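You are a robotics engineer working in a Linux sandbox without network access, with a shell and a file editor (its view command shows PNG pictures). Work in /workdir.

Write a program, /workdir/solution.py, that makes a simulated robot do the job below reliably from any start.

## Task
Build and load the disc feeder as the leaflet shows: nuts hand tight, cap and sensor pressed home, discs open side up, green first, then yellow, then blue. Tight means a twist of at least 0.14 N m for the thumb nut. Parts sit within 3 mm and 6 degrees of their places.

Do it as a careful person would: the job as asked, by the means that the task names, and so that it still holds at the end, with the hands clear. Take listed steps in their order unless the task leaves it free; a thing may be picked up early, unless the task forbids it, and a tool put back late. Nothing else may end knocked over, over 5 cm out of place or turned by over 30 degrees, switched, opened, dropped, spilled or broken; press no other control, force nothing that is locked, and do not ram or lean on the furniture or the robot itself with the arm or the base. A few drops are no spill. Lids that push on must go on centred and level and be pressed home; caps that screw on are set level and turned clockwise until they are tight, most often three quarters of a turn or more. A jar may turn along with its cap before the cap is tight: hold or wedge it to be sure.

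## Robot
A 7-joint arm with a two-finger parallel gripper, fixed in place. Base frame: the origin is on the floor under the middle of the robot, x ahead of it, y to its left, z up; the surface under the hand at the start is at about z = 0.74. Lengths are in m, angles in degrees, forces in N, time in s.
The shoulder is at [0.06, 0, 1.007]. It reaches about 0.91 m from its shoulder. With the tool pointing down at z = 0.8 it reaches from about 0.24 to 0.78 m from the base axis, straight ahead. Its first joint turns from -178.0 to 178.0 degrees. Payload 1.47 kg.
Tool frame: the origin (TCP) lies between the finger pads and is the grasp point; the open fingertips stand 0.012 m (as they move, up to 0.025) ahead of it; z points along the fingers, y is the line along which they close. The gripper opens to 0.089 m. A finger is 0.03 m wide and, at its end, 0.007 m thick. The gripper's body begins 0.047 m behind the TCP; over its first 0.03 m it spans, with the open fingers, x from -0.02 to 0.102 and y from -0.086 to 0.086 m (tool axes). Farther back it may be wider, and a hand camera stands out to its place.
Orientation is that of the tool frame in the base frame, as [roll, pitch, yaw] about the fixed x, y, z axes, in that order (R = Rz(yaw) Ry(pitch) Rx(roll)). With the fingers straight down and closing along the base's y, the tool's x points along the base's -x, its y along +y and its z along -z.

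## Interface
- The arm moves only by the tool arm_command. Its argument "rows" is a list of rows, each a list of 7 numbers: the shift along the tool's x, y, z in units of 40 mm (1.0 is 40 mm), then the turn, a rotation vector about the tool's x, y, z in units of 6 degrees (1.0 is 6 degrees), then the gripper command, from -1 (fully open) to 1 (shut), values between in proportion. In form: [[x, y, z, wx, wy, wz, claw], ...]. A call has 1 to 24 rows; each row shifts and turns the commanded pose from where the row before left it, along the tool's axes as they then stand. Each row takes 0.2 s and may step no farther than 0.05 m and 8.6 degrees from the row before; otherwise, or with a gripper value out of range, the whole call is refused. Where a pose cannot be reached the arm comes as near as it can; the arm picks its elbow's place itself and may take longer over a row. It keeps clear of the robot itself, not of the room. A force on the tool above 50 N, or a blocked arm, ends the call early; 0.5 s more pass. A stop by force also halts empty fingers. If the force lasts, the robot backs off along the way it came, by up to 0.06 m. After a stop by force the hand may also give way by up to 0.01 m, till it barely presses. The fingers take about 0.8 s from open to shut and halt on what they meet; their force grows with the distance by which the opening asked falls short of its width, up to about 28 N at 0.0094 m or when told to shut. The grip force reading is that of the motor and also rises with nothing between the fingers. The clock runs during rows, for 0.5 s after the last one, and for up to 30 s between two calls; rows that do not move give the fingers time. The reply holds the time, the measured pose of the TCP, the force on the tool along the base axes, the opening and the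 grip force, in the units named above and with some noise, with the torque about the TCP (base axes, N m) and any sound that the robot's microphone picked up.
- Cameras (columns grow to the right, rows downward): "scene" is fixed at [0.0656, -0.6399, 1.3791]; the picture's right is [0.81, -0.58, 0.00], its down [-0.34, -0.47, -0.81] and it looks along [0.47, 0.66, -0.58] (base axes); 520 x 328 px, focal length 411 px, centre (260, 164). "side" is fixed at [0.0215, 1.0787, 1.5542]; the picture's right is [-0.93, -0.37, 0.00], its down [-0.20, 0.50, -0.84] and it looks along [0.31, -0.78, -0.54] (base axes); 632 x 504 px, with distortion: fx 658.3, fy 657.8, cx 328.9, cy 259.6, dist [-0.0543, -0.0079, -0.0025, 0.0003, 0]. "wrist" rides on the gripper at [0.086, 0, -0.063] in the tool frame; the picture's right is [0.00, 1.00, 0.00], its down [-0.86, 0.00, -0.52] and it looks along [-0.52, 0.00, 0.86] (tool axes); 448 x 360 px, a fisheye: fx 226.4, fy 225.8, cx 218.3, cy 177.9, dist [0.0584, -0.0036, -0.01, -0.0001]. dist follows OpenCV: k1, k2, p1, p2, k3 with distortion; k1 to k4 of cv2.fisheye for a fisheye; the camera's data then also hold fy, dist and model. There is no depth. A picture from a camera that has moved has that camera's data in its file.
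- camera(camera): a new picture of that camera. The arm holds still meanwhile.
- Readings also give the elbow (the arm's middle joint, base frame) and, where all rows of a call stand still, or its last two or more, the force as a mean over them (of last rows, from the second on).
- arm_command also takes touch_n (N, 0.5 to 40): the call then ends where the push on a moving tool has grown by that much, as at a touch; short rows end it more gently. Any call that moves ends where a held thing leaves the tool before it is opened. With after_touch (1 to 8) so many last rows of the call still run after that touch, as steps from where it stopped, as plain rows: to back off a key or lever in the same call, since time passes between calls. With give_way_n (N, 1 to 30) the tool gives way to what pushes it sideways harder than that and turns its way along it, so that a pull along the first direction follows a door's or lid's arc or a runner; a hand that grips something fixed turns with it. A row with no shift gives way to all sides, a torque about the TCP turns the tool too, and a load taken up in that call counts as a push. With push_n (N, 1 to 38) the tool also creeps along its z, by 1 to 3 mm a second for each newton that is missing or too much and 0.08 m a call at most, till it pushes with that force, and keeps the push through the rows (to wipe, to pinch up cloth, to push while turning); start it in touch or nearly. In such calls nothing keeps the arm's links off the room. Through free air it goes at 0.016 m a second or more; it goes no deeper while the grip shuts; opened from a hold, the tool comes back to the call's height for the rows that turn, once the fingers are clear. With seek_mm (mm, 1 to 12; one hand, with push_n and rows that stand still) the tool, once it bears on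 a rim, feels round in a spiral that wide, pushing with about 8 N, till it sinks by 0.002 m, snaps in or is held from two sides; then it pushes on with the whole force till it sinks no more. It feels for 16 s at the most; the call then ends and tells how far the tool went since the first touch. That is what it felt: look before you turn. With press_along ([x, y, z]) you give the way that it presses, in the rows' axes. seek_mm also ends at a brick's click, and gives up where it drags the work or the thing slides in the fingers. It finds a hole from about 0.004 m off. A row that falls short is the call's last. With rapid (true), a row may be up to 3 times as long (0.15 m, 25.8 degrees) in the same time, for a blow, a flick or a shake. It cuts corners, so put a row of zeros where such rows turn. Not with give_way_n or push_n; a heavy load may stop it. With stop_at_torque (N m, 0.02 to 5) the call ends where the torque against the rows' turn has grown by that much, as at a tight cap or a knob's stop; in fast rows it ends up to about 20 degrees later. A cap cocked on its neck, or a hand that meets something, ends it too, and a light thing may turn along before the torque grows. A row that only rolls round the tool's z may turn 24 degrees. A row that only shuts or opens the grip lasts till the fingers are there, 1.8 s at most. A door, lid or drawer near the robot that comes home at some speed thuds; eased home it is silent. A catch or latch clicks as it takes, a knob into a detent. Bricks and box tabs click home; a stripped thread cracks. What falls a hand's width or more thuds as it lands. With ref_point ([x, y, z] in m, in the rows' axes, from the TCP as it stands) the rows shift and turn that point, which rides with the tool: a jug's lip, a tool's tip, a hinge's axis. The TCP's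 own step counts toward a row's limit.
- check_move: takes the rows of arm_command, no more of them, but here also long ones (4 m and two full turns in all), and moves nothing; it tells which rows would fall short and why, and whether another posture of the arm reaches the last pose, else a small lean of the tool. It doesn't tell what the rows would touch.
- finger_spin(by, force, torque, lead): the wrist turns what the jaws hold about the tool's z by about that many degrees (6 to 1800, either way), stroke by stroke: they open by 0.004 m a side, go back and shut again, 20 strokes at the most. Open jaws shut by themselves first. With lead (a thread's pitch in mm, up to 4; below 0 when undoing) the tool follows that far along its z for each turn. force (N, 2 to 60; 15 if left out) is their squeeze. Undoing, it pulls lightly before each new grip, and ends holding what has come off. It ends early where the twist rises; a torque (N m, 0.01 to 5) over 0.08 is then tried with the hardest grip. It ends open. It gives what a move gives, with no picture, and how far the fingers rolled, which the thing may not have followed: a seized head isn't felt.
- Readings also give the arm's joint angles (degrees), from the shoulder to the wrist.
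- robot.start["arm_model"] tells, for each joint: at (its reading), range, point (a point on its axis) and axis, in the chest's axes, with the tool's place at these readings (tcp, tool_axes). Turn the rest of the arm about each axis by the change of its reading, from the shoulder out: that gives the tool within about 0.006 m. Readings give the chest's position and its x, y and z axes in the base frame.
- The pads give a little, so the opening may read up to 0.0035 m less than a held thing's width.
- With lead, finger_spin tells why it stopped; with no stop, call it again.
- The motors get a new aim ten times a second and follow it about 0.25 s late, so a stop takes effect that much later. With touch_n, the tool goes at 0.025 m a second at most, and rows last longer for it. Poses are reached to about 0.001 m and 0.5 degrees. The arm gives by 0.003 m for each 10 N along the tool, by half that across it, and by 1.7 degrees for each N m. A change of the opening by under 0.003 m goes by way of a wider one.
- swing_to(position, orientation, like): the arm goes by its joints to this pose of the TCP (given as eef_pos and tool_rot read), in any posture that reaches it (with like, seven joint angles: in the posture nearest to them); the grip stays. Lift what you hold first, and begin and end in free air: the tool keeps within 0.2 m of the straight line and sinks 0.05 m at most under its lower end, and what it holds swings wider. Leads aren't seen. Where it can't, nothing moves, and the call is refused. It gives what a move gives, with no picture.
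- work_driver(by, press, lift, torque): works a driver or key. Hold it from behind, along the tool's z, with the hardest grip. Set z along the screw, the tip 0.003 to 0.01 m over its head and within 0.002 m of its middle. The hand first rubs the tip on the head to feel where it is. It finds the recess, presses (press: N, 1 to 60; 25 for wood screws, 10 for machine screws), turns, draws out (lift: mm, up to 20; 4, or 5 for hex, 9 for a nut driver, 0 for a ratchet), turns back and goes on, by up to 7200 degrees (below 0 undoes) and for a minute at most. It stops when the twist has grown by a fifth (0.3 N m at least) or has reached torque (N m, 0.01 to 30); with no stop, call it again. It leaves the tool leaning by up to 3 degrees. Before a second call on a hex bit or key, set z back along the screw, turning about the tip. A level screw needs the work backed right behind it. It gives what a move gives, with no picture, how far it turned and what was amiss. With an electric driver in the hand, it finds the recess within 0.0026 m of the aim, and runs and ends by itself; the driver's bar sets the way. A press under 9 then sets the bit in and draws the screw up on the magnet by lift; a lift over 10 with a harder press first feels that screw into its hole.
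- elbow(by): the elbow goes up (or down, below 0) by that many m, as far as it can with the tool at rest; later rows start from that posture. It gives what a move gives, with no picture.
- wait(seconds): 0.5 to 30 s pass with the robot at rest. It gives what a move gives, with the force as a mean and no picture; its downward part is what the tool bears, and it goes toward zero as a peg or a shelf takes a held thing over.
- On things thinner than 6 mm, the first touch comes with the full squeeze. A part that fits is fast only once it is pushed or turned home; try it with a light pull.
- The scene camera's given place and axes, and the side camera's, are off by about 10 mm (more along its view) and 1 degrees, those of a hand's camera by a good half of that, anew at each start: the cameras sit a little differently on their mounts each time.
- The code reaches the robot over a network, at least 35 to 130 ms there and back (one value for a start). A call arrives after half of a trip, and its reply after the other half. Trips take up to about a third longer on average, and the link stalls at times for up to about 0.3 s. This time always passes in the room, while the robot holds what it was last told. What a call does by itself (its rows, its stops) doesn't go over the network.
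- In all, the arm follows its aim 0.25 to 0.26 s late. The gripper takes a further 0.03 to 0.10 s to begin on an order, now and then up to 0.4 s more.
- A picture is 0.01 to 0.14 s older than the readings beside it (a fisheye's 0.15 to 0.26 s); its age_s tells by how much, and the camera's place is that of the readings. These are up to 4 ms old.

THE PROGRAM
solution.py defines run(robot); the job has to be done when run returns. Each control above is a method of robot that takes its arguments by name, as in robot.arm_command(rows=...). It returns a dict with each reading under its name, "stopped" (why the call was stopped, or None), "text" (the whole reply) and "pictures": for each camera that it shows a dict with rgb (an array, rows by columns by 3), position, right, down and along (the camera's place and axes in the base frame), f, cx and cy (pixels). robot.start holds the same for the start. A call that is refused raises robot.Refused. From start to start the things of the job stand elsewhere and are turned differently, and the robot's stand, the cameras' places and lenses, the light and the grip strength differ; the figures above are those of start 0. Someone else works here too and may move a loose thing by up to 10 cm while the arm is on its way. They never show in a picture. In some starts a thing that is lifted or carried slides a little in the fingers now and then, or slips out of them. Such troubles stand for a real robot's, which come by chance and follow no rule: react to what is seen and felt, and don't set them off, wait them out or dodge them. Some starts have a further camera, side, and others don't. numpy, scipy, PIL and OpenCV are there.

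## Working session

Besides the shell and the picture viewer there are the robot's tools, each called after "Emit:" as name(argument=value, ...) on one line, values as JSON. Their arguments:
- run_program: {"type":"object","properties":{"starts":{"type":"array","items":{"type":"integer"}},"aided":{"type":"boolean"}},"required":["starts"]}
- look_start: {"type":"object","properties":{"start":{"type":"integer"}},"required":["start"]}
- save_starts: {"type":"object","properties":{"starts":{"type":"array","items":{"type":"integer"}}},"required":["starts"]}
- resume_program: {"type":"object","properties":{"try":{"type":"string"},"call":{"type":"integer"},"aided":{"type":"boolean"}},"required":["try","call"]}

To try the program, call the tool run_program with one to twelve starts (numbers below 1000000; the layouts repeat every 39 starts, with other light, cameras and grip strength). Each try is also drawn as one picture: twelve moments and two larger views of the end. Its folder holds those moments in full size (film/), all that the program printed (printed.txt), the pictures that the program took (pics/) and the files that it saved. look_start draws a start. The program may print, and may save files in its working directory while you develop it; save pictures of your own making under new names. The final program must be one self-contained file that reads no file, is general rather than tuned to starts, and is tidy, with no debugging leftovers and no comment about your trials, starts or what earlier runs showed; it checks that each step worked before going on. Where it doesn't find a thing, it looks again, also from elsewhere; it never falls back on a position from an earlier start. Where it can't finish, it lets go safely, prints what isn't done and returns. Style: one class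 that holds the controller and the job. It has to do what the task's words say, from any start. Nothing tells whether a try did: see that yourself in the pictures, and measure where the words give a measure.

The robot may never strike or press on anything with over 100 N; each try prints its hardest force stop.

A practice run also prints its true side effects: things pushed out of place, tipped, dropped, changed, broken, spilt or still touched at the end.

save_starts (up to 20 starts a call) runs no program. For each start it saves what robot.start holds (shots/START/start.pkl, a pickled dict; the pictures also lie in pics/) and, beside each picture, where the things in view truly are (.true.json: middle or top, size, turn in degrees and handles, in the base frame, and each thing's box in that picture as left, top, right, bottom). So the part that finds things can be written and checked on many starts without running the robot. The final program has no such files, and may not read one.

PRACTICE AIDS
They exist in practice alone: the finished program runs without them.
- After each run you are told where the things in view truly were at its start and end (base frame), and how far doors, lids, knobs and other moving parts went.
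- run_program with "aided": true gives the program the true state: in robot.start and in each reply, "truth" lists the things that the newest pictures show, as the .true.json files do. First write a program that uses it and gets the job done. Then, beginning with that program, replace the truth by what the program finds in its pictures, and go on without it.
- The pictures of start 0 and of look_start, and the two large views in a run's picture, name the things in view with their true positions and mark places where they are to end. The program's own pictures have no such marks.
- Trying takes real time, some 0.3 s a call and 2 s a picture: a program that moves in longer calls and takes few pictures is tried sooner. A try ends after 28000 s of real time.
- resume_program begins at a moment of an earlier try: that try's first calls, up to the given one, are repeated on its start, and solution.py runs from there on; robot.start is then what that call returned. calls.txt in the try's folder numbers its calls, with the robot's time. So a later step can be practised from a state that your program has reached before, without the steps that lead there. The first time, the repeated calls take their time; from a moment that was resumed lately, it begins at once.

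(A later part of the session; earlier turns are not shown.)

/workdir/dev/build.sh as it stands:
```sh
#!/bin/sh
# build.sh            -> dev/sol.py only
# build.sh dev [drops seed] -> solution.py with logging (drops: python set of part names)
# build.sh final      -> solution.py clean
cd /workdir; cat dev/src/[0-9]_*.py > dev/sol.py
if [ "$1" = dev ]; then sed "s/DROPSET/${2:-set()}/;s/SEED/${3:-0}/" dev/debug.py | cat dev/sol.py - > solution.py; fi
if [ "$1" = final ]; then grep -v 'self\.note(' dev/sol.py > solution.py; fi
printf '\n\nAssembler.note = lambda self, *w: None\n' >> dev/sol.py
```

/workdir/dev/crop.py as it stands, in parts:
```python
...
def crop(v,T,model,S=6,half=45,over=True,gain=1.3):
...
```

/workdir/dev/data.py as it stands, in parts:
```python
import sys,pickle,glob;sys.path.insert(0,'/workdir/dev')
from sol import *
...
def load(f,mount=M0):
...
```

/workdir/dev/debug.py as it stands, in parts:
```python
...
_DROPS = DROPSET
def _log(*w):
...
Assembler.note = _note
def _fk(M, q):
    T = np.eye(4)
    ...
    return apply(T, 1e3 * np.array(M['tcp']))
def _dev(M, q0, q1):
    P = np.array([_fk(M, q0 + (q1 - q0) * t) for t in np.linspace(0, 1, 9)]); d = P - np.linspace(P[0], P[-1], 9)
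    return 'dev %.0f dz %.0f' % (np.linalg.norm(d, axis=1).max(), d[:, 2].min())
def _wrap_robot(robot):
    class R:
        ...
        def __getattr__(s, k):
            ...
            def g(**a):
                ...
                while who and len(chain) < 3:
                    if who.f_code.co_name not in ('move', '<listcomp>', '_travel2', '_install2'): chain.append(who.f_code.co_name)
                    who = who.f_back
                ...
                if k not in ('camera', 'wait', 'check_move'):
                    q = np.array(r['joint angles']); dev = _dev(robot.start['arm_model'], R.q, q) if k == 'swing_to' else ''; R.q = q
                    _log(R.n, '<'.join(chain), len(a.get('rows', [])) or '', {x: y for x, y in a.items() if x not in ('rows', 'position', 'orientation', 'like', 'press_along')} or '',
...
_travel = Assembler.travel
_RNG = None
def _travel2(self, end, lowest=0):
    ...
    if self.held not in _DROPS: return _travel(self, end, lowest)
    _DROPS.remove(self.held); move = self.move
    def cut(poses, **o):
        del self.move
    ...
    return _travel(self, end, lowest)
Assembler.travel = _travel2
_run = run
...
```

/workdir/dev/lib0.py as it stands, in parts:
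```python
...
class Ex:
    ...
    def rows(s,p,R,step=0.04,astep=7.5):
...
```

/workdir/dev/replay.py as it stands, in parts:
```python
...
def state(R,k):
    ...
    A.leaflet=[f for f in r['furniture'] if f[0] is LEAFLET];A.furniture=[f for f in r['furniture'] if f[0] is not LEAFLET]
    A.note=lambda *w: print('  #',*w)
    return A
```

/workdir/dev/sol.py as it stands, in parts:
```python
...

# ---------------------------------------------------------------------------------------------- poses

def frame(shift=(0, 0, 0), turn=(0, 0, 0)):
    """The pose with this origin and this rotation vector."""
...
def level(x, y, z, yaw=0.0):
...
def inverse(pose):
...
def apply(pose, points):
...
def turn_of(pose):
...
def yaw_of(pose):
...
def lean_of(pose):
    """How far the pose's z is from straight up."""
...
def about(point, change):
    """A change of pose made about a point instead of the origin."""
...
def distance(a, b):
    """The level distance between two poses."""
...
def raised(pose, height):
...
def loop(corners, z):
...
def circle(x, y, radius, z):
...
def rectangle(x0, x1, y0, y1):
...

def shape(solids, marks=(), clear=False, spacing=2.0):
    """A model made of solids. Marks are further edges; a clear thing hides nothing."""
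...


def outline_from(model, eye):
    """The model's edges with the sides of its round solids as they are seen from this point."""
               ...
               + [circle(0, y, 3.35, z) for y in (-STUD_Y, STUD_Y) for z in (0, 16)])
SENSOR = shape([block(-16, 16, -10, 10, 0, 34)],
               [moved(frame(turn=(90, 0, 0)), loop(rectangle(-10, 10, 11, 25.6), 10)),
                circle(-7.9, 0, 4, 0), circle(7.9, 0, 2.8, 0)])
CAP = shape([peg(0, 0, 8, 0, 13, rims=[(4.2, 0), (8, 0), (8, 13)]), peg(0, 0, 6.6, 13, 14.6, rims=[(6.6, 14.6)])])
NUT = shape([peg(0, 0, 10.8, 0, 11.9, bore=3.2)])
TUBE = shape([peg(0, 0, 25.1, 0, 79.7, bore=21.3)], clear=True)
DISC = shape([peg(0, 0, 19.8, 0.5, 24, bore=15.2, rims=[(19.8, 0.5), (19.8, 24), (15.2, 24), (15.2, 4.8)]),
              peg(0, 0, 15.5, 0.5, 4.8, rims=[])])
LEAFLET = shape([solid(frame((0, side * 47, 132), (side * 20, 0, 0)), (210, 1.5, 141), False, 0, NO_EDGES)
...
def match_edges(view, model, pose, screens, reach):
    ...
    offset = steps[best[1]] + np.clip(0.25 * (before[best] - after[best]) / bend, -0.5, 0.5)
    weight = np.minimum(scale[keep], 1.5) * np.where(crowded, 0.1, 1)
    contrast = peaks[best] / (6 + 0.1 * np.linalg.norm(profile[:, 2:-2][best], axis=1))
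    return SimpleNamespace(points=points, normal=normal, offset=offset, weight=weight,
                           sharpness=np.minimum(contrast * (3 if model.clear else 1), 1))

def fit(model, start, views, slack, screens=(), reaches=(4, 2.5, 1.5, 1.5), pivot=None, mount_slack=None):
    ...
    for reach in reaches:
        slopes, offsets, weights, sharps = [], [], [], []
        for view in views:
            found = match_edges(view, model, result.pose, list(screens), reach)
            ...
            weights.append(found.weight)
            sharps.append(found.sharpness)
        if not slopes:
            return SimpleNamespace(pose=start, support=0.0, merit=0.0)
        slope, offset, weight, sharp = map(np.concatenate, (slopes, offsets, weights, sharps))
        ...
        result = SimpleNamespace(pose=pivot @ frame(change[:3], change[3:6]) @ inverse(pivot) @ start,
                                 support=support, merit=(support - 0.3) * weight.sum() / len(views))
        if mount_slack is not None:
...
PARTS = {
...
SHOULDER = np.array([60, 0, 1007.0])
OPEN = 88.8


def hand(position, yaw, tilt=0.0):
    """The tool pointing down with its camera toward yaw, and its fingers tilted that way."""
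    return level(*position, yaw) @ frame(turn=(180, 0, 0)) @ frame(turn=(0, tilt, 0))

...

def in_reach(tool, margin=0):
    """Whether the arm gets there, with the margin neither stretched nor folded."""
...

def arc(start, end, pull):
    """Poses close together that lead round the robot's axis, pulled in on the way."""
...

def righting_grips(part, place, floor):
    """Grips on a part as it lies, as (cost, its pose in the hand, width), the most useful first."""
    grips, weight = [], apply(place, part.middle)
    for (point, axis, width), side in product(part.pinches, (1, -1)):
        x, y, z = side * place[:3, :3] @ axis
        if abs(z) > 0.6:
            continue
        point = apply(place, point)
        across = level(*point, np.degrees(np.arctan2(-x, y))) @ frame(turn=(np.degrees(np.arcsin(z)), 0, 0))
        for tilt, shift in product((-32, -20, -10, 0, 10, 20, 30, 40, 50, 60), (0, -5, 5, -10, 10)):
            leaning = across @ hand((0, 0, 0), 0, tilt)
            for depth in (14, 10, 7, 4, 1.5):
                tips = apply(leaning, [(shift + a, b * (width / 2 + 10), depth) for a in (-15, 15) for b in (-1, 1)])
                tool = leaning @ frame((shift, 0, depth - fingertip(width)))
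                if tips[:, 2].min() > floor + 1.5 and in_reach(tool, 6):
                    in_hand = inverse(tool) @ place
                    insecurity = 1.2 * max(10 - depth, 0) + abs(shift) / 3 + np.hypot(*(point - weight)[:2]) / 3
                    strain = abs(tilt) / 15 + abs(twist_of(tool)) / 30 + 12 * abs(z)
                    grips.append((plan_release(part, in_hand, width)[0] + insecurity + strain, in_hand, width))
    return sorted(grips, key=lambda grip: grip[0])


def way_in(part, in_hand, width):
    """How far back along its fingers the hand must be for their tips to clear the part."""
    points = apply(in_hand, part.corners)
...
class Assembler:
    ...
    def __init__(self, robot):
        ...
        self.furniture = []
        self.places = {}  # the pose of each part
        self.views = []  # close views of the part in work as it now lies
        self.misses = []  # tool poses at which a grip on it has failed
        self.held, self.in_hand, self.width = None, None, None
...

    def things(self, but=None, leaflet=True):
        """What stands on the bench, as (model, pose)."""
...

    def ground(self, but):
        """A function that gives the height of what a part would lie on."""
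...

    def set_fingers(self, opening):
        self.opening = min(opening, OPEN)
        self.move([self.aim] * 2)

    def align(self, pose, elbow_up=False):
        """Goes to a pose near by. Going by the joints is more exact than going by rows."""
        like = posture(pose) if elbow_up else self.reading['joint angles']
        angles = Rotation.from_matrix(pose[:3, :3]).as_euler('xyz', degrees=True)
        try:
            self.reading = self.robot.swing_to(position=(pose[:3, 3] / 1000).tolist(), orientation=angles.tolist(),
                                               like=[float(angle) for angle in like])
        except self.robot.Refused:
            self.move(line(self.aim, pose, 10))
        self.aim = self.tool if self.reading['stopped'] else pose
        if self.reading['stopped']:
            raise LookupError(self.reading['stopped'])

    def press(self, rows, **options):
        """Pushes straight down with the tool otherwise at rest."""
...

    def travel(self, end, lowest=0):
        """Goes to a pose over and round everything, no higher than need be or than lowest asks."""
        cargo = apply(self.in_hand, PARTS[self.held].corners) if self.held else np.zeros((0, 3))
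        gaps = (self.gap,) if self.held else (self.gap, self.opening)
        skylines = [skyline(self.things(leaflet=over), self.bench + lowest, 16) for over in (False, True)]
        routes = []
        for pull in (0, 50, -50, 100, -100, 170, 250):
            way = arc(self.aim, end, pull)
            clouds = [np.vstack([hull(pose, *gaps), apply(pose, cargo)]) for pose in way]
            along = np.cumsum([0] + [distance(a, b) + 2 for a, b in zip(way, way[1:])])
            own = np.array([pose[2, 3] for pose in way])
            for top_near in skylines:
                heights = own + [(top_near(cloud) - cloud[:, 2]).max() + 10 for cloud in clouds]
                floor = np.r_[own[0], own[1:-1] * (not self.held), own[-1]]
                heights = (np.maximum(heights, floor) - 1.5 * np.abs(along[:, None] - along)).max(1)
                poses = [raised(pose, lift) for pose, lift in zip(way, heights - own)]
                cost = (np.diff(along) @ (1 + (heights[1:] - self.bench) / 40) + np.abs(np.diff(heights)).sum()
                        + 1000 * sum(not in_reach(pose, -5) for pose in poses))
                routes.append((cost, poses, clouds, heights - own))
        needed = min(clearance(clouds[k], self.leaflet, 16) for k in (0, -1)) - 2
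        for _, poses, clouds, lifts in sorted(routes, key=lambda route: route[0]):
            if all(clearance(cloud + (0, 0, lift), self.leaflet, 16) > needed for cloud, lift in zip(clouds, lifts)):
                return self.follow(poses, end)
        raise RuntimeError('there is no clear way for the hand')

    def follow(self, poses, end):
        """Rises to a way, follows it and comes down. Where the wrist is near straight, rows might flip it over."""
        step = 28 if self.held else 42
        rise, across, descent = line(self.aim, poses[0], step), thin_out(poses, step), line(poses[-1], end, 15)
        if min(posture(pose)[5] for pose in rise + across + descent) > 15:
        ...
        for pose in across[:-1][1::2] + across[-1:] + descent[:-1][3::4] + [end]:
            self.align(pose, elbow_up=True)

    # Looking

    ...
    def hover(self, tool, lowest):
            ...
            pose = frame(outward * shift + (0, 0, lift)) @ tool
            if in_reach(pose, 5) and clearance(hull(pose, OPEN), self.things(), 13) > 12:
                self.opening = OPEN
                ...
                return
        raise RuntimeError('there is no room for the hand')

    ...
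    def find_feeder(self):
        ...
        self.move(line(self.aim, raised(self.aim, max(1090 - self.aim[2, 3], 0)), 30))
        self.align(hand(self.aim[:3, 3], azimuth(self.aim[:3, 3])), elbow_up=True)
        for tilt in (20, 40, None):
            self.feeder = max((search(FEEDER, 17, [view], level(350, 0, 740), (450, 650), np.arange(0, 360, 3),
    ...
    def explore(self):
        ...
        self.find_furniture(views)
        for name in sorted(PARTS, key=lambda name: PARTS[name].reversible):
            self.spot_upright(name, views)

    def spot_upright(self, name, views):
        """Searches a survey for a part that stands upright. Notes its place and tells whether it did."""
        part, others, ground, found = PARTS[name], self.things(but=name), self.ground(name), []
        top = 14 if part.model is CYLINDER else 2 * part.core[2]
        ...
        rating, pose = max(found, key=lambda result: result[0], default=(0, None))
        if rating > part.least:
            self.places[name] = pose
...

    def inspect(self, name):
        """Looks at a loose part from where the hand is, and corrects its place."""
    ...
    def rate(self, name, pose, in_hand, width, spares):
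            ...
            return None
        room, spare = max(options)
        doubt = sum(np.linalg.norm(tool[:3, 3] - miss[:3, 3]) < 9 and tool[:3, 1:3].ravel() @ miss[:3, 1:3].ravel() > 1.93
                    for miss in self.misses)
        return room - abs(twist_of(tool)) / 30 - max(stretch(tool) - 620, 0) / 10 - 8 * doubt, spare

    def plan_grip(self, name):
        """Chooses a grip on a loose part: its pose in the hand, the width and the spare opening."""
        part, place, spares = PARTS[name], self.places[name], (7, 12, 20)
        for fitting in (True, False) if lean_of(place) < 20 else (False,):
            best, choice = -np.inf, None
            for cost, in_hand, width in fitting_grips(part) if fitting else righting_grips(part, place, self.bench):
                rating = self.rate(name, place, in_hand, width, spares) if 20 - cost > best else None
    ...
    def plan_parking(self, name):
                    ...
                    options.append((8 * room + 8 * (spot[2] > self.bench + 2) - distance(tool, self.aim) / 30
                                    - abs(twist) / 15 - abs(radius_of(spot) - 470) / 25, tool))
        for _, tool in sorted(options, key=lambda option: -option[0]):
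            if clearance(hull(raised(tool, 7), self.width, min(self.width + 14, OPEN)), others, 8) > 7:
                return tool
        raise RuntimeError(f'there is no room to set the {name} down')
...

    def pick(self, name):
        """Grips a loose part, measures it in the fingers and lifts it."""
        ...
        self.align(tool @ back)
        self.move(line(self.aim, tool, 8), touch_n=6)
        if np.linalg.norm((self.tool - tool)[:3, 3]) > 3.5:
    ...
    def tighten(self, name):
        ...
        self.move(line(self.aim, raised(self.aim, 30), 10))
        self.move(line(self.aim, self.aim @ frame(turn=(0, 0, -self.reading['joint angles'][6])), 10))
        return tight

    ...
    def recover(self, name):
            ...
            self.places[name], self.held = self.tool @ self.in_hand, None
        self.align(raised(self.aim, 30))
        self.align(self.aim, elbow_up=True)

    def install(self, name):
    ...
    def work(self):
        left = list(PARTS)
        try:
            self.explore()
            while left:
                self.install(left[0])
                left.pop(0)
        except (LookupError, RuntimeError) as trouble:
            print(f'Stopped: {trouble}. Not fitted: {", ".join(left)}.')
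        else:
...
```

```bash
cd /workdir && cp -r dev/src dev/src_020 && cat > dev/ed.py <<'E'
# tiny editing helper
class F:
    def __init__(s,n):
        import glob;s.p=glob.glob('/workdir/dev/src/%s_*.py'%n)[0] if isinstance(n,int) else n;s.s=open(s.p).read()
    def rep(s,a,b):
        assert s.s.count(a)==1,(s.s.count(a),a);s.s=s.s.replace(a,b);s.save()
    def cut(s,a,b,new):
        assert s.s.count(a)==1,(s.s.count(a),a);i=s.s.index(a);j=s.s.index(b,i+1);s.s=s.s[:i]+new+s.s[j:];s.save()
    def save(s): open(s.p,'w').write(s.s)
E
python3 - <<'E'
import sys;sys.path.insert(0,'/workdir/dev')
from ed import F
f=F(2)
f.cut('def shape(solids','def outline_from','''def blot(pose, inner, outer):
    """A dark patch that faces along the pose's z, with points inside and round it on two ellipses."""
    ring = circle(0, 0, 1, 0)[:, :3]
    return pose, ring * (*inner, 0), ring * (*outer, 0)


def shape(solids, marks=(), blots=(), clear=False, spacing=2.0):
    """A model made of solids. Marks are further edges; a clear thing hides nothing."""
    skin = np.random.default_rng(0).permutation(np.vstack([surface_of(part, spacing) for part in solids]))
    return SimpleNamespace(solids=solids, edges=np.vstack([part.edges for part in solids] + list(marks)),
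                           blots=blots, skin=skin, clear=clear, low=skin.min(0), high=skin.max(0),
                           reach=np.linalg.norm(skin, axis=1).max())


''')
f.cut('SENSOR = shape','NUT = shape','''SENSOR = shape([block(-16, 16, -10, 10, 0, 34)],
               [moved(frame(turn=(90, 0, 0)), loop(rectangle(-10, 10, 11, 25.6), 10)),
                circle(-7.9, 0, 4, 0), circle(7.9, 0, 2.8, 0)],
               [blot(frame((0, -10, 18.3), (90, 0, 0)), (7.5, 5.5), (13.5, 11.5))]
               + [blot(frame((x, 0, 0), (180, 0, 0)), (1.5, 1.5), (6, 6)) for x in (-7.9, 7.9)])
CAP = shape([peg(0, 0, 8, 0, 13, rims=[(4.4, 0), (8, 0), (8, 13)]), peg(0, 0, 6.6, 13, 14.6, rims=[(6.6, 14.6)])],
            blots=[blot(frame(turn=(180, 0, 0)), (2, 2), (6.3, 6.3))])
''')
f.rep("""              peg(0, 0, 15.5, 0.5, 4.8, rims=[])])""","""              peg(0, 0, 15.5, 0.5, 4.8, rims=[])], blots=[blot(frame((0, 0, 24)), (11, 11), (17.5, 17.5))])""")
f=F(3)
f.rep("""    weight = np.minimum(scale[keep], 1.5) * np.where(crowded, 0.1, 1)
""","""    length = np.minimum(scale[keep], 1.5)
""")
f.rep("""offset=offset, weight=weight,
""","""offset=offset, weight=length * np.where(crowded, 0.1, 1),
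                           length=length @ np.where(crowded, 0.5, 1),
""")
f.rep("""        slopes, offsets, weights, sharps = [], [], [], []
""","""        slopes, offsets, weights, sharps, length = [], [], [], [], 0
""")
f.rep("""            sharps.append(found.sharpness)
""","""            sharps.append(found.sharpness)
            length += found.length / len(views)
""")
f.rep("merit=(support - 0.3) * weight.sum() / len(views))","merit=(support - 0.3) * length)")
f.s+='''

def blot_factor(model, pose, views, screens):
    """Over 1 where the model's blots are seen to be dark in the views, and under 1 where they are not."""
    evidence = 0
    for view, (place, *rings) in product(views, model.blots):
        eye = apply(inverse(pose @ place), view.pose[:3, 3])
        inner, outer = (colours(view, apply(pose @ place, ring), screens).max(1) for ring in rings)
        if min(len(inner), len(outer)) > 10:
            facing = np.clip(4 * eye[2] / np.linalg.norm(eye) - 1, 0, 1)
            evidence += facing * np.clip((np.median(outer) - np.median(inner)) / 0.1 - 1, -1, 1)
    return np.exp(0.5 * np.clip(evidence, -1.5, 1.5))
''';f.save()
f=F(5)
f.rep("""OPEN = 88.8
""","""OPEN = 88.8
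JOINT_AXES = np.array([(0, 0, 1), (0, 1, 0)] * 3 + [(0, 0, 1)])
JOINT_POINTS = SHOULDER + [(0, 0, 0), (0, 0, 0), (0, 0, 293), (52.5, 0, 293), (-25, 0, 635.5), (-25, 0, 635.5),
                           (-101, 0, 732.5)]
JOINT_RANGE = (-172, -113, -172, 5, -172, -92, -172), (172, 115, 172, 179, 172, 175, 172)
""")
f.rep('''def in_reach(tool''','''def forward(angles):
    """The tool's pose at these joint angles, and how it shifts and turns for a degree of each."""
    chain, points, axes = np.eye(4), [], []
    for point, axis, angle in zip(JOINT_POINTS, JOINT_AXES, angles):
        points.append(apply(chain, point))
        axes.append(chain[:3, :3] @ axis)
        chain = chain @ about(point, frame(turn=axis * angle))
    tool = chain @ level(*JOINT_POINTS[-1] + (0, 0, 150), 180)
    return tool, np.c_[np.radians(np.cross(axes, tool[:3, 3] - points)), axes].T


def solve(tool, like, rounds=30):
    """Joint angles near the given ones that bring the tool to a pose, and by how much they miss it."""
    angles, weights = np.array(like, float), np.array([1, 1, 1, 5, 5, 5])
    for left in range(rounds, -1, -1):
        pose, slope = forward(angles)
        miss, slope = np.r_[(tool - pose)[:3, 3], turn_of(tool @ inverse(pose))] * weights, slope * weights[:, None]
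        if not left or np.linalg.norm(miss) < 0.05:
            return angles, np.linalg.norm(miss)
        step = slope.T @ np.linalg.solve(slope @ slope.T + 0.5 * np.eye(6), miss)
        angles = np.clip(angles + step / max(np.abs(step).max() / 20, 1), *JOINT_RANGE)


def in_reach(tool''')
f.cut('def arc(start','# ------------------------------------------------------------------------------------------'[:20],'''def arc(first, last, pull):
    """A way round the robot's axis between two sets of joint angles, pulled in at its middle.

    Returns poses close together, each with joint angles that are near it.
    """
    ends = np.array([(azimuth(p), radius_of(p), p[2]) for p in (forward(angles)[0][:3, 3] for angles in (first, last))])
    count, way = int(np.abs((last - first) / (1, 1.5, 3, 1.5, 3, 3, 3)).max() + abs(pull) / 4) + 2, []
    for share in np.linspace(0, 1, count):
        heading, radius, z = ends[0] + (ends[1] - ends[0]) * share
        angles = first + (last - first) * share
        angles[0] += heading - azimuth(forward(angles)[0][:3, 3])
        pose = forward(angles)[0]
        pose[:3, 3] = apply(level(*SHOULDER[:2], 0, heading), (radius - pull * np.sin(np.pi * share), 0, z))
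        way.append((pose, angles))
    return way


def bends(track):
    """The fewest of a list of joint angles such that going straight from one to the next keeps near all."""
    spread = (np.array(track) - track[0]) * (9, 9, 5, 7, 4, 4, 2)
    share = np.clip(spread @ spread[-1] / (spread[-1] @ spread[-1] + 1e-9), 0, 1)
    aside = np.linalg.norm(spread - share[:, None] * spread[-1], axis=1)
    worst = aside.argmax()
    return [track[-1]] if aside[worst] < 4 else bends(track[:worst + 1]) + bends(track[worst:])


''')
f.cut('def righting_grips','def way_in','''def righting_grips(part, place, floor):
    """Grips on a part as it lies, as (cost, its pose in the hand, width), the most useful first."""
    grips, weight = [], apply(place, part.middle)
    for (point, axis, width), side in product(part.pinches, (1, -1)):
        x, y, z = side * place[:3, :3] @ axis
        if abs(z) > 0.6:
            continue
        point = apply(place, point)
        across = level(*point, np.degrees(np.arctan2(-x, y))) @ frame(turn=(np.degrees(np.arcsin(z)), 0, 0))
        for tilt, shift in product((-32, -20, -10, 0, 10, 20, 28, 36, 44, 52, 60), (0, -5, 5, -10, 10)):
            leaning = across @ hand((0, 0, 0), 0, tilt)
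            tips = apply(leaning, [(shift + a, b * (width / 2 + 10), 0) for a in (-15, 15) for b in (-1, 1)])
            deepest = min((tips[:, 2].min() - floor - 1.3) / -leaning[2, 2], 14)
            for depth in np.arange(deepest, 0.5, -4):
                tool = leaning @ frame((shift, 0, depth - fingertip(width)))
                if in_reach(tool, 6):
                    in_hand = inverse(tool) @ place
                    insecurity = 1.2 * max(10 - depth, 0) + abs(shift) / 3 + np.hypot(*(point - weight)[:2]) / 3
                    strain = abs(tilt) / 15 + abs(twist_of(tool)) / 30 + 12 * abs(z)
                    grips.append((plan_release(part, in_hand, width)[0] + insecurity + strain, in_hand, width))
    return sorted(grips, key=lambda grip: grip[0])


''')
f=F(6)
f.cut('    def set_fingers','    def press','''    def set_fingers(self, opening):
        self.opening = min(opening, OPEN)
        self.move([self.aim] * 2)

    def swing(self, pose, like=None):
        """Goes to a pose by the joints, which is more exact than going by rows."""
        like = self.reading['joint angles'] if like is None else like.tolist()
        angles = Rotation.from_matrix(pose[:3, :3]).as_euler('xyz', degrees=True)
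        try:
            self.reading = self.robot.swing_to(position=(pose[:3, 3] / 1000).tolist(), orientation=angles.tolist(),
                                               like=like)
        except self.robot.Refused:
            return self.move(line(self.aim, pose, 10))
        self.aim = self.tool if self.reading['stopped'] else pose
        if self.reading['stopped'] or np.linalg.norm(self.reading['contact_force']) > 6:
            raise LookupError(self.reading['stopped'] or 'the hand touched something')

''')
f.cut('    def travel','    # Looking','''    def travel(self, end, lowest=0):
        """Goes to a pose over and round everything, no higher than need be or than lowest asks."""
        first, last = solve(self.aim, self.reading['joint angles'])[0], solve(end, posture(end))[0]
        cargo = apply(self.in_hand, PARTS[self.held].corners) if self.held else np.zeros((0, 3))
        near = skyline(self.things(leaflet=False), self.bench + lowest, 18)
        astray = skyline(self.loose_parts(), self.bench, 110)  # Loose parts may have been moved.
        skylines = (lambda points: np.maximum(near(points), astray(points) - 5), near,
                    skyline(self.things(), self.bench + lowest, 18))
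        for top_near, pull in product(skylines, (0, 50, -50, 100, -100, 170, 250)):
            poses, likes = zip(*arc(first, last, pull))
            clouds = [np.vstack([hull(pose, self.gap), apply(pose, cargo)]) for pose in poses]
            along = np.cumsum([0] + [distance(a, b) + 1 for a, b in zip(poses, poses[1:])])
            own = np.array([pose[2, 3] for pose in poses])
            heights = own + [(top_near(cloud) - cloud[:, 2]).max() + (24 if self.held else 12) for cloud in clouds]
            floor = np.r_[own[0], own[1:-1] * (not self.held), own[-1]]
            lifts = (np.maximum(heights, floor) - 0.7 * np.abs(along[:, None] - along)).max(1) - own
            needed = min(clearance(clouds[k], self.leaflet, 12) for k in (0, -1)) - 2
            if all(clearance(cloud + (0, 0, lift), self.leaflet, 12) > needed for cloud, lift in zip(clouds, lifts)):
                way = [(raised(pose, lift), like) for pose, lift, like in zip(poses, lifts, likes)]
                way = ([(pose, first) for pose in line(self.aim, way[0][0], 12)] + way
                       + [(pose, last) for pose in line(way[-1][0], end, 12)])
                track, misses = zip(*(solve(pose, like, 5) for pose, like in way))
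                if max(misses) < 8:
                    for angles in bends([first, *track, last])[:-1]:
                        self.swing(forward(angles)[0], angles)
                    return self.swing(end, last)
        raise LookupError('there is no clear way for the hand')

''')
f.cut('    def things','    def ground','''    def loose_parts(self):
        """The parts that lie about, as (model, pose)."""
        return [(PARTS[name].model, pose) for name, pose in self.places.items() if name in self.left[1:]]

    def things(self, but=None, leaflet=True):
        """What stands on the bench, as (model, pose)."""
        parts = [(PARTS[name].model, pose) for name, pose in self.places.items() if name not in (but, self.held)]
        return self.furniture + parts + (self.leaflet if leaflet else [])

''')
f.rep("""        self.places = {}  # the pose of each part
""","""        self.places = {}  # the pose of each part
        self.left = list(PARTS)  # the parts still to be fitted; the first is in work
""")
f.cut("            if in_reach(pose, 5) and","        raise RuntimeError('there is no room for the hand')","""            if in_reach(pose, 5) and clearance(hull(pose, self.gap, OPEN), self.things(), 13) > 12:
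                if solve(pose, posture(pose))[1] < 0.5:
                    self.travel(pose, lowest)
                    return self.set_fingers(OPEN) if self.opening < OPEN else None
""")
f.rep("""        self.align(hand(self.aim[:3, 3], azimuth(self.aim[:3, 3])), elbow_up=True)
""","")
f.rep("""        for name in sorted(PARTS, key=lambda name: PARTS[name].reversible):
            self.spot_upright(name, views)
""","""        for name in sorted(PARTS, key=lambda name: PARTS[name].reversible):
            for pose in self.spot_upright(name, views):
                self.places[name] = pose
""")
f.rep('''Notes its place and tells whether it did."""
        part, others, ground, found''','''Returns a list with its pose, or an empty one."""
        part, others, ground, found''')
f.cut("        if rating > part.least:","    def inspect",'''        return [pose] if rating > part.least else []

    def credit(self, name, pose, views):
        """How far the colours in the views speak for a part at this pose."""
        part, others = PARTS[name], self.things(but=name)
        colour = likeness(part.model, pose, views, painter(self.bench_colour, part.paint), others)
        return np.sqrt(colour) * (not self.is_sunk(name, pose))

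    def spot_fallen(self, name, views, centres):
        """Searches tiles for a part that lies any way up. Returns poses, the likeliest first."""
        part, others, paint = PARTS[name], self.things(but=name), painter(self.bench_colour, PARTS[name].paint)
        rummage = rummager(part.model, part.middle, views, paint, self.ground(name), others)
        tiles = sorted(((rummage(centre, part.flats, 2) + [(0, None)], centre) for centre in centres),
                       key=lambda tile: -tile[0][0][0])
        sightings = [sighting for found, _ in tiles[:8] for sighting in found[:-1]]
        sightings += [sighting for _, centre in tiles[:4] for sighting in rummage(centre, part.attitudes, 4)]
        results = [fit(part.model, pose, views, (4, 4, 4, 8, 8, 8), others, (5, 3, 2, 1.5), frame(apply(pose, part.middle)))
                   for _, pose in sightings]
        return [found.pose for found in sorted(results, key=lambda found: -found.merit * self.credit(name, found.pose, views))]

    def search_near(self, name, pose):
        """Looks from all sides for a part near a pose. Notes its place and tells whether it did."""
        model, middle = PARTS[name].model, np.r_[pose[:2, 3], self.bench + 20]
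        views = [self.look_at(middle, twist, tilt, 260) for twist, tilt in ((-120, 0), (0, 0), (0, 35), (120, 0))]
        tiles = [middle[:2] + TILE * np.array(step) for step in product(range(-2, 3), repeat=2)]
        results = [self.settle(name, guess, views) for guess in self.spot_fallen(name, views, tiles)[:3]]
        self.note('fallen', name, [(round(f.support, 2), round(f.merit / len(model.edges), 2), round(self.credit(name, f.pose, views), 2), apply(f.pose, PARTS[name].middle).round(), round(lean_of(f.pose))) for f in results])
        for found in sorted(results, key=lambda found: -found.merit * self.credit(name, found.pose, views))[:1]:
            if found.support > 0.42 and found.merit > 0.055 * len(model.edges) and self.credit(name, found.pose, views) > 0.25:
                self.places[name], self.views = found.pose, views
                return True
        return False

    def find(self, name):
        """Searches for a part that isn't where it was: first near there, then all over the bench."""
        if name in self.places and self.search_near(name, self.places.pop(name)):
            return
        views, tried = self.survey(), []
        tiles = [self.feeder[:2, 3] + TILE * np.array(step) for step in product(range(-11, 12), repeat=2)]
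        tiles = [centre for centre in tiles if (np.abs(apply(inverse(self.feeder), (*centre, 0))[:2] - (0, 50)) < (560, 350)).all()]
        for guess in self.spot_upright(name, views) + self.spot_fallen(name, views, tiles):
            if len(tried) < 4 and all(distance(guess, other) > 80 for other in tried):
                tried.append(guess)
                if self.search_near(name, guess):
                    return
        raise RuntimeError(f'the {name} was not found')

    def settle(self, name, guess, views):
        """The best fit of a part near a guess, flat on the ground if that fits and the right way round."""
        part, others, ground = PARTS[name], self.things(but=name), self.ground(name)

        def lay(start):
            flat, free = (fit(part.model, pose, views, slack, others, (5, 3, 2, 1.5), frame(apply(pose, part.middle)))
                          for pose, slack in ((laid_flat(part, start, ground), (4, 4, 0.3, 0.1, 0.1, 5)),
                                              (start, (4, 4, 3, 4, 4, 5))))
            found = free if free.support > flat.support + 0.07 else flat
            found.merit *= blot_factor(part.model, found.pose, views, others) * (not self.is_sunk(name, found.pose))
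            return found

        best = max((lay(frame((x, y, 0)) @ guess) for x, y in ((0, 0), (5, 5), (5, -5), (-5, 5), (-5, -5))),
                   key=lambda found: found.merit)
        best = lay(plain_pose(part, best.pose))
        rival = max((lay(best.pose @ twin) for twin in part.twins), key=lambda found: found.merit, default=best)
        self.note('settle', name, best.support, best.merit, 'rival', rival.support, rival.merit, 'lean', lean_of(best.pose), lean_of(rival.pose), (best.pose - guess)[:3, 3])
        best = rival if rival.merit > best.merit + (0.25 if part.model.blots else 0.05) * abs(best.merit) else best
        best.pose = plain_pose(part, best.pose)
        return best

''')
f.rep("""        room, spare = max(options)
""","""        room, spare = max(options)
        angles, miss = solve(tool, posture(tool))
        if miss > 0.5:
            return None
""")
f.rep("""        return room - abs(twist_of(tool)) / 30 - max(stretch(tool) - 620, 0) / 10 - 8 * doubt, spare""","""        return room - np.abs(angles[2::2]) @ (1, 0.5, 0.5) / 15 - max(stretch(tool) - 620, 0) / 10 - 8 * doubt, spare""")
f.rep("righting_grips(part, place, self.bench):","righting_grips(part, place, floor):")
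f.rep("""        part, place, spares = PARTS[name], self.places[name], (7, 12, 20)
""","""        part, place, spares = PARTS[name], self.places[name], (7, 12, 20)
        floor = min(self.ground(name)(apply(place, part.middle)), apply(place, part.corners)[:, 2].min() + 0.5)
""")
f.rep("""            if clearance(hull(raised(tool, 7), self.width, min(self.width + 14, OPEN)), others, 8) > 7:
""","""            if (clearance(hull(raised(tool, 7), self.width, min(self.width + 14, OPEN)), others, 8) > 7
                    and solve(tool, posture(tool))[1] < 0.5):
""")
f.rep("""                                    - abs(twist) / 15 - abs(radius_of(spot) - 470) / 25, tool))""","""                                    - abs(twist) / 7 - abs(radius_of(spot) - 500) / 25, tool))""")
f.cut("    def pick(self","        self.move(line(self.aim, tool, 8), touch_n=6)",'''    def approach(self, name):
        """Takes the hand to a loose part, looking at it on the way. Returns the grip, as plan_grip does."""
        part = PARTS[name]
        in_hand, width, spare = self.plan_grip(name)
        tool = self.places[name] @ inverse(in_hand)
        if part.model is SENSOR and lean_of(self.places[name]) < 20 and tool[2, 2] < -0.99:
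            tool = min((self.places[name] @ inverse(grip) for _, grip, _ in fitting_grips(part)[:2]),
                       key=lambda facing: abs(twist_of(facing)))
        self.hover(tool @ frame((0, 0, -way_in(part, in_hand, width) - 45)), 95)
        self.inspect(name)
        for _ in range(3):
            in_hand, width, spare = self.plan_grip(name)
            self.note('grip', in_hand[:3, 3], turn_of(in_hand), width, spare, 'twist', twist_of(self.places[name] @ inverse(in_hand)), 'lean', 180 - lean_of(self.places[name] @ inverse(in_hand)))
            before = self.places[name]
            self.misses.append(before @ inverse(in_hand))
            self.set_fingers(width + spare)
            self.travel(self.misses[-1] @ frame((0, 0, -way_in(part, in_hand, width))))
            self.inspect(name)
            if not part.period:
                self.places[name] = self.places[name] @ level(0, 0, 0, yaw_of(inverse(self.places[name]) @ before))
            if np.abs(apply(self.places[name], part.corners) - apply(before, part.corners)).max() < 6:
                return in_hand, width, spare
            self.note('replan')
            self.misses.pop()
        raise LookupError(f'the {name} lies otherwise than it seemed')

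    def pick(self, name):
        """Grips a loose part, measures it in the fingers and lifts it."""
        in_hand, width, spare = self.approach(name)
        part, place = PARTS[name], self.places[name]
        tool, back = place @ inverse(in_hand), frame((0, 0, -way_in(part, in_hand, width)))
        self.swing(tool @ back)
''')
f.rep("""        self.move(line(self.aim, self.aim @ frame(turn=(0, 0, -self.reading['joint angles'][6])), 10))
""","")
f.rep("""        self.align(raised(self.aim, 30))
        self.align(self.aim, elbow_up=True)
""","""        self.move(line(self.aim, raised(self.aim, 12), 6), touch_n=15)
""")
f.rep("""        left = list(PARTS)
""","")
f.rep("""            while left:
                self.install(left[0])
                left.pop(0)""","""            while self.left:
                self.install(self.left[0])
                self.left.pop(0)""")
f.rep('join(left)','join(self.left)')
f.s=f.s.replace('self.align(','self.swing(');f.save()
E
sed -i 's/cut(poses, \*\*o)/cut(pose, like=None)/' dev/debug.py && python3 - <<'E'
import sys;sys.path.insert(0,'/workdir/dev')
from ed import F
f=F('/workdir/dev/debug.py')
f.cut("    _DROPS.remove(self.held); move","Assembler.travel = _travel2","""    _DROPS.remove(self.held); start = self.aim; way = end[:3, 3] - start[:3, 3]; share = _RNG.uniform(0.1, 1.0); swing = self.swing
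    def cut(pose, like=None):
        a, b = [(p[:3, 3] - start[:3, 3])[:2] @ way[:2] / (way[:2] @ way[:2] + 1e-6) for p in (self.aim, pose)]
        if b < share and pose is not end: return swing(pose, like)
        del self.swing
        q0 = np.array(self.reading['joint angles']); q = q0 + (like - q0) * np.clip((share - a) / (b - a + 1e-6), 0, 1); swing(forward(q)[0], q)
        o = self.opening; _log('  # FORCED DROP', self.held, 'height', (self.tool @ self.in_hand)[2, 3] - self.bench, (inverse(self.feeder) @ self.tool)[:3, 3])
        self.opening = min(self.width + 8, OPEN); d = _RNG.normal(size=3) * (1, 1, 0); d *= 12 / np.linalg.norm(d)
        self.move([frame(d * k) @ self.aim for k in (1, 2, 3)]); self.move([self.aim] * 2); self.set_fingers(o)
        raise LookupError('forced drop')
    self.swing = cut
    return _travel(self, end, lowest)
""")
f.rep("def _dev(M, q0, q1):\n    P = np.array([_fk(M, q0 + (q1 - q0) * t) for t in np.linspace(0, 1, 9)]); d = P - np.linspace(P[0], P[-1], 9)\n    return 'dev %.0f dz %.0f' % (np.linalg.norm(d, axis=1).max(), d[:, 2].min())",
"def _dev(M, like, q1):\n    return 'dev %.0f' % np.abs(np.array(like) - q1).max()")
f.rep("_dev(robot.start['arm_model'], R.q, q)","_dev(None, a['like'], q)")
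f.cut("def _fk(","def _dev(","")
f.rep("('move', '<listcomp>',","('move', 'swing', '<listcomp>',")
f=F('/workdir/dev/replay.py')
f.rep("    A.note=lambda","    A.left=list(PARTS)[list(PARTS).index(r['name'] or 'pusher'):]\n    A.note=lambda")
E
dev/build.sh; cat > dev/t9.py <<'E'
from replay import *
import time
for st in range(0,39,5):
    s=pickle.load(open('/workdir/shots/%d/start.pkl'%st,'rb'));T=forward(s['joint angles'])[0];A=Assembler(SimpleNamespace(start=s));E=inverse(T)@A.tool;print(E[:3,3].round(1),turn_of(E).round(2),end=' | ')
t=time.time();print()
for r,tw,ti in product((250,450,700),(0,40,120),(0,30,60)):
    T=hand((60+r,0,780),tw,ti)
    if in_reach(T): q,m=solve(T,posture(T));print(r,tw,ti,q.round(),round(m,2))
print(time.time()-t)
E
OMP_NUM_THREADS=1 python3 dev/t9.py
```

```text
[ 0.1  0.3 -0.1] [-0.    0.03 -0.03] | [ 0.2 -0.3  0.5] [0.05 0.08 0.02] | [ 0.2  0.1 -0.6] [-0.04 -0.01 -0.03] | [-0.1  0.1 -0.1] [-0.02 -0.01 -0.03] | [-0.5  0.1 -0.2] [ 0.03 -0.04 -0.05] | [-0.2 -0.1  0.1] [ 0.01 -0.04 -0.03] | [ 0.2  0.1 -0.3] [-0.07  0.02  0.03] | [-0.2  0.2 -0.2] [ 0.01 -0.04 -0.05] | 
250 0 0 [  0. -19.   0. 173.  -0.  26.   0.] 0.02
250 40 0 [  0. -19.   0. 173.  -0.  26. -40.] 0.02
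450 0 0 [  0.  15.  -0. 133.  -0.  32.   0.] 0.02
450 0 30 [  0.  14.  -0. 155.   0. -19.  -0.] 0.02
450 0 60 [  0.  43.   0. 156.   0. -79.   0.] 0.01
450 40 0 [  0.  15.  -0. 133.  -0.  32. -40.] 0.02
450 40 30 [-73.  29.  62. 150.  -1.  -1. -56.] 0.04
450 40 60 [-60.  47.  25. 142. -73. -43. -13.] 0.02
450 120 0 [  -0.   15.    0.  133.    0.   32. -120.] 0.02
450 120 30 [ -22.   28.   12.  115.   20.   60. -143.] 0.01
450 120 60 [ -32.   49.   18.   91.   25.   89. -147.] 0.04
700 0 0 [ 0. 61. -0. 55. -0. 65.  0.] 0.02
700 0 30 [ 0. 44. -0. 99. -0.  7.  0.] 0.03
700 0 60 [  0.  54.  -0. 108.   0. -42.  -0.] 0.02
700 40 0 [  0.  61.  -0.  55.  -0.  65. -40.] 0.02
700 40 30 [-23.  49.  25.  90.  11.  23. -59.] 0.02
700 40 60 [-60.  84.  63.  98. -41.   4. -49.] 0.04
700 120 0 [  -0.   61.    0.   55.    0.   65. -120.] 0.02
0.03766298294067383
```

```bash
cd /workdir && cat > dev/t10.py <<'E'
from replay import *
name=sys.argv[1]
for run in sys.argv[2:]:
    R=views(run);V=[];out=[]
    for k,r in enumerate(R):
        if r['name']!=name or r['held'] or 'survey' in r['chain'] or 'is_home' in r['chain']: V=[];continue
        if 'find' in r['chain'] and 'find' not in R[k-1]['chain']: V=[]
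        V.append(r['view'])
        if 'find' in r['chain'] and len(V)<4: continue
        n=next((q for q in R[k+1:] if name in q['places']),None)
        if n is None: continue
        A=state(R,k);A.note=lambda *w:None;P=n['places'][name];p=PARTS[name]
        tw=[np.eye(4)]+p.twins[:1]+p.twins[2:3]
        res=[A.settle(name,P@t,V) for t in tw]
        same=all(np.abs(f.pose[:3,2]-res[0].pose[:3,2]).max()<.3 and (not p.period or np.abs(f.pose[:3,0]-res[0].pose[:3,0]).max()<.3) for f in res)
        out.append('%d(%d):%s x%.1f'%(k,len(V),'%.0f'%lean_of(res[0].pose) if same else '/'.join('%.0f'%lean_of(f.pose) for f in res)+'?',blot_factor(p.model,res[0].pose,V,A.things(but=name))))
    print(run,'  '.join(out),flush=True)
E
export OMP_NUM_THREADS=1; (python3 dev/t10.py cap 020_start12 020_start27 > tmp/o1; python3 dev/t10.py "yellow disc" 020_start9 020_start34 019_start6 >> tmp/o1) & (python3 dev/t10.py sensor 020_start12 020_start34 020_start37 > tmp/o2;  python3 dev/t10.py "blue disc" 020_start9 020_start34 019_start6 >> tmp/o2; python3 dev/t10.py "green disc" 020_start9 020_start34 019_start6 >> tmp/o2); wait; cat tmp/o1 tmp/o2
```

```text
020_start12 103(1):0 x1.0  104(2):0 x1.0  109(4):180 x2.1  110(5):180 x2.1  111(6):180 x2.1  114(1):180 x1.6  115(2):180 x2.1  118(1):90/90/90? x1.0  119(2):90 x1.0  122(1):0 x1.0  123(2):0 x1.0  127(4):1 x1.0  128(5):0 x1.0  129(6):0 x1.0  132(1):84 x1.5  133(2):90 x1.6  136(1):0 x1.0  137(2):0 x1.0  141(4):0 x1.0  142(5):0 x1.0  143(6):0 x1.0  146(1):90 x1.6  147(2):87 x1.6  151(4):90 x1.6  152(5):84 x1.9  153(6):90 x2.1
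020_start27 38(1):0 x1.0  39(2):0 x1.0  42(1):96 x1.6  43(2):90 x2.1  46(1):179 x1.6  47(2):180 x2.1  50(1):90/90/90? x1.0  51(2):90 x1.0  54(1):2/180/0? x1.0  55(2):0 x1.0  59(4):180/0/90? x0.5  60(5):0 x1.0  61(6):0 x1.0  64(1):97 x1.6  65(2):91/92/87? x1.1  68(1):180/0/0? x0.6  69(2):0 x1.0  72(1):86 x1.6  73(2):90 x1.6  77(4):91 x1.2  78(5):97/85/92? x1.3  79(6):87/89/90? x2.1  83(4):90/90/90? x1.4  84(5):99/84/90? x1.5  85(6):90 x1.6  89(4):90/90/87? x1.2  90(5):87/90/90? x1.0  91(6):90 x2.1  94(1):180 x1.6  95(2):180 x2.1  98(1):180 x1.6  99(2):180 x2.1  102(1):1/90/0? x1.0  103(2):0 x1.0  107(4):0/0/90? x1.0  108(5):90 x0.9
020_start9 80(1):0 x1.6  81(2):0 x2.1  84(1):0 x1.6  85(2):0 x2.1  89(4):0 x2.1  90(5):0 x2.1  91(6):0 x2.1
020_start34 118(1):0 x1.6  119(2):0 x2.1  122(1):0 x1.6  123(2):0 x2.1
019_start6 69(1):0 x1.6  70(2):0 x2.1
020_start12 32(1):0 x1.1  33(2):0 x1.1  36(1):90/173/5? x1.0  37(2):90/90/90? x2.1  41(4):90 x2.1  42(5):90 x2.1  43(6):90 x2.1  46(1):180/180/180? x2.1  47(2):180/180/180? x2.1  51(4):180 x2.1  52(5):180 x2.1  53(6):180/180/0? x2.1  60(1):180/180/180? x2.1  61(2):180/180/0? x2.1  65(4):180/180/180? x2.1  66(5):180/180/180? x2.1  67(6):180/180/0? x2.1  71(4):180/180/180? x2.1  72(5):180/180/180? x2.1  73(6):180 x2.1  77(4):180 x2.1  78(5):180/180/180? x2.1  79(6):180/0/180? x2.1  82(1):90 x1.6  83(2):90 x2.1  86(1):2 x1.0  87(2):0 x1.0
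020_start34 30(1):0/0/0? x1.0  31(2):0/0/0? x1.0  35(4):0 x1.6  36(5):0 x1.6  37(6):0 x1.6
020_start37 26(1):97/83/97? x1.0  27(2):0/90/90? x1.0  31(4):0 x1.3  32(5):0 x1.3  33(6):0 x1.3  36(1):0 x1.4  37(2):0 x1.4
020_start9 96(1):0 x1.6  97(2):0 x2.1
020_start34 128(1):0 x1.6  129(2):0 x2.1
019_start6 75(1):0 x1.6  76(2):0 x2.1
020_start9 73(1):0 x1.6  74(2):0 x2.1
020_start34 112(1):0 x1.6  113(2):0 x2.1
019_start6 62(1):0 x1.6  63(2):0 x2.1
```

```bash
cd /workdir && python3 - <<'E'
import sys;sys.path.insert(0,'/workdir/dev')
from ed import F
f=F(3)
f.rep("np.clip((np.median(outer) - np.median(inner)) / 0.1 - 1, -1, 1)","np.clip((np.median(outer) - np.median(inner)) / 0.08 - 1.5, -1, 1)")
f.rep("np.exp(0.5 * np.clip(evidence, -1.5, 1.5))","np.exp(0.8 * evidence / np.sqrt(len(views)))")
E
dev/build.sh; cat > dev/t11.py <<'E'
from replay import *
from crop import crop
run,name=sys.argv[1:3];R=views(run);ims=[]
for spec in sys.argv[3:]:
    a,b=map(int,spec.split('-'));V=[R[k]['view'] for k in range(a,b+1)];A=state(R,b);p=PARTS[name];P=next(q for q in R[b+1:] if name in q['places'])['places'][name];o=A.things(but=name);g=A.ground(name)
    P=plain_pose(p,P)
    for t in [np.eye(4)]+p.twins:
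        s=laid_flat(p,P@t,g);f=fit(p.model,s,V,(4,4,.3,.1,.1,5),o,(5,3,2,1.5),frame(apply(s,p.middle)))
        print(spec,'lean %.0f sup %.2f merit %.1f blot %.2f'%(lean_of(f.pose),f.support,f.merit,blot_factor(p.model,f.pose,V,o)),A.is_sunk(name,f.pose),apply(f.pose,p.middle).round(1))
        ims.append(cv2.resize(crop(V[-1],f.pose,p.model,5,24 if name=='cap' else 48,True,2),(240,240)))
    n=len(p.twins)+1
cv2.imwrite('tmp/a.png',np.vstack([np.hstack(ims[i:i+n]) for i in range(0,len(ims),n)]))
E
OMP_NUM_THREADS=1 python3 dev/t11.py 020_start27 cap 56-59 68-68 74-78 104-108
```

```text
56-59 lean 180 sup 0.58 merit 13.9 blot 0.20 False [320.7 410.7 750.9]
56-59 lean 0 sup 0.54 merit 7.7 blot 1.00 False [320.1 410.8 751. ]
56-59 lean 90 sup 0.43 merit 5.8 blot 1.00 False [320.5 411.2 751.7]
56-59 lean 90 sup 0.43 merit 4.7 blot 0.75 False [319.  410.9 751.7]
56-59 lean 90 sup 0.45 merit 5.6 blot 0.77 False [320.5 410.6 751.7]
56-59 lean 90 sup 0.46 merit 6.2 blot 0.76 False [319.6 411.  751.7]
68-68 lean 180 sup 0.68 merit 36.7 blot 0.45 False [305.9 401.9 751. ]
68-68 lean 0 sup 0.64 merit 23.7 blot 1.00 False [305.4 401.  751.1]
68-68 lean 90 sup 0.45 merit 8.9 blot 1.00 False [305.  399.8 751.8]
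68-68 lean 90 sup 0.39 merit 5.0 blot 1.00 False [304.3 400.2 751.8]
68-68 lean 90 sup 0.57 merit 22.5 blot 1.00 False [306.  402.3 751.8]
68-68 lean 90 sup 0.53 merit 19.0 blot 0.48 False [305.4 401.2 751.8]
74-78 lean 90 sup 0.35 merit 2.4 blot 0.81 False [317.4 392.8 751.6]
74-78 lean 90 sup 0.39 merit 4.1 blot 0.56 False [318.  392.2 751.6]
74-78 lean 90 sup 0.56 merit 10.7 blot 0.73 False [318.  391.7 751.7]
74-78 lean 90 sup 0.50 merit 9.2 blot 1.00 False [317.9 391.4 751.6]
74-78 lean 0 sup 0.33 merit 1.2 blot 1.00 False [317.3 393.2 751. ]
74-78 lean 180 sup 0.36 merit 3.4 blot 0.17 False [318.1 392.  751. ]
104-108 lean 180 sup 0.39 merit 5.1 blot 0.17 False [338.7 371.5 750.8]
104-108 lean 0 sup 0.40 merit 4.1 blot 1.00 False [337.8 371.1 751. ]
104-108 lean 90 sup 0.30 merit 0.0 blot 0.71 False [336.9 370.9 751.6]
104-108 lean 90 sup 0.30 merit 0.2 blot 0.88 False [336.4 372.6 751.6]
104-108 lean 90 sup 0.45 merit 6.1 blot 0.81 False [338.5 370.6 751.7]
104-108 lean 90 sup 0.61 merit 14.5 blot 0.93 False [339.2 371.  751.6]
```

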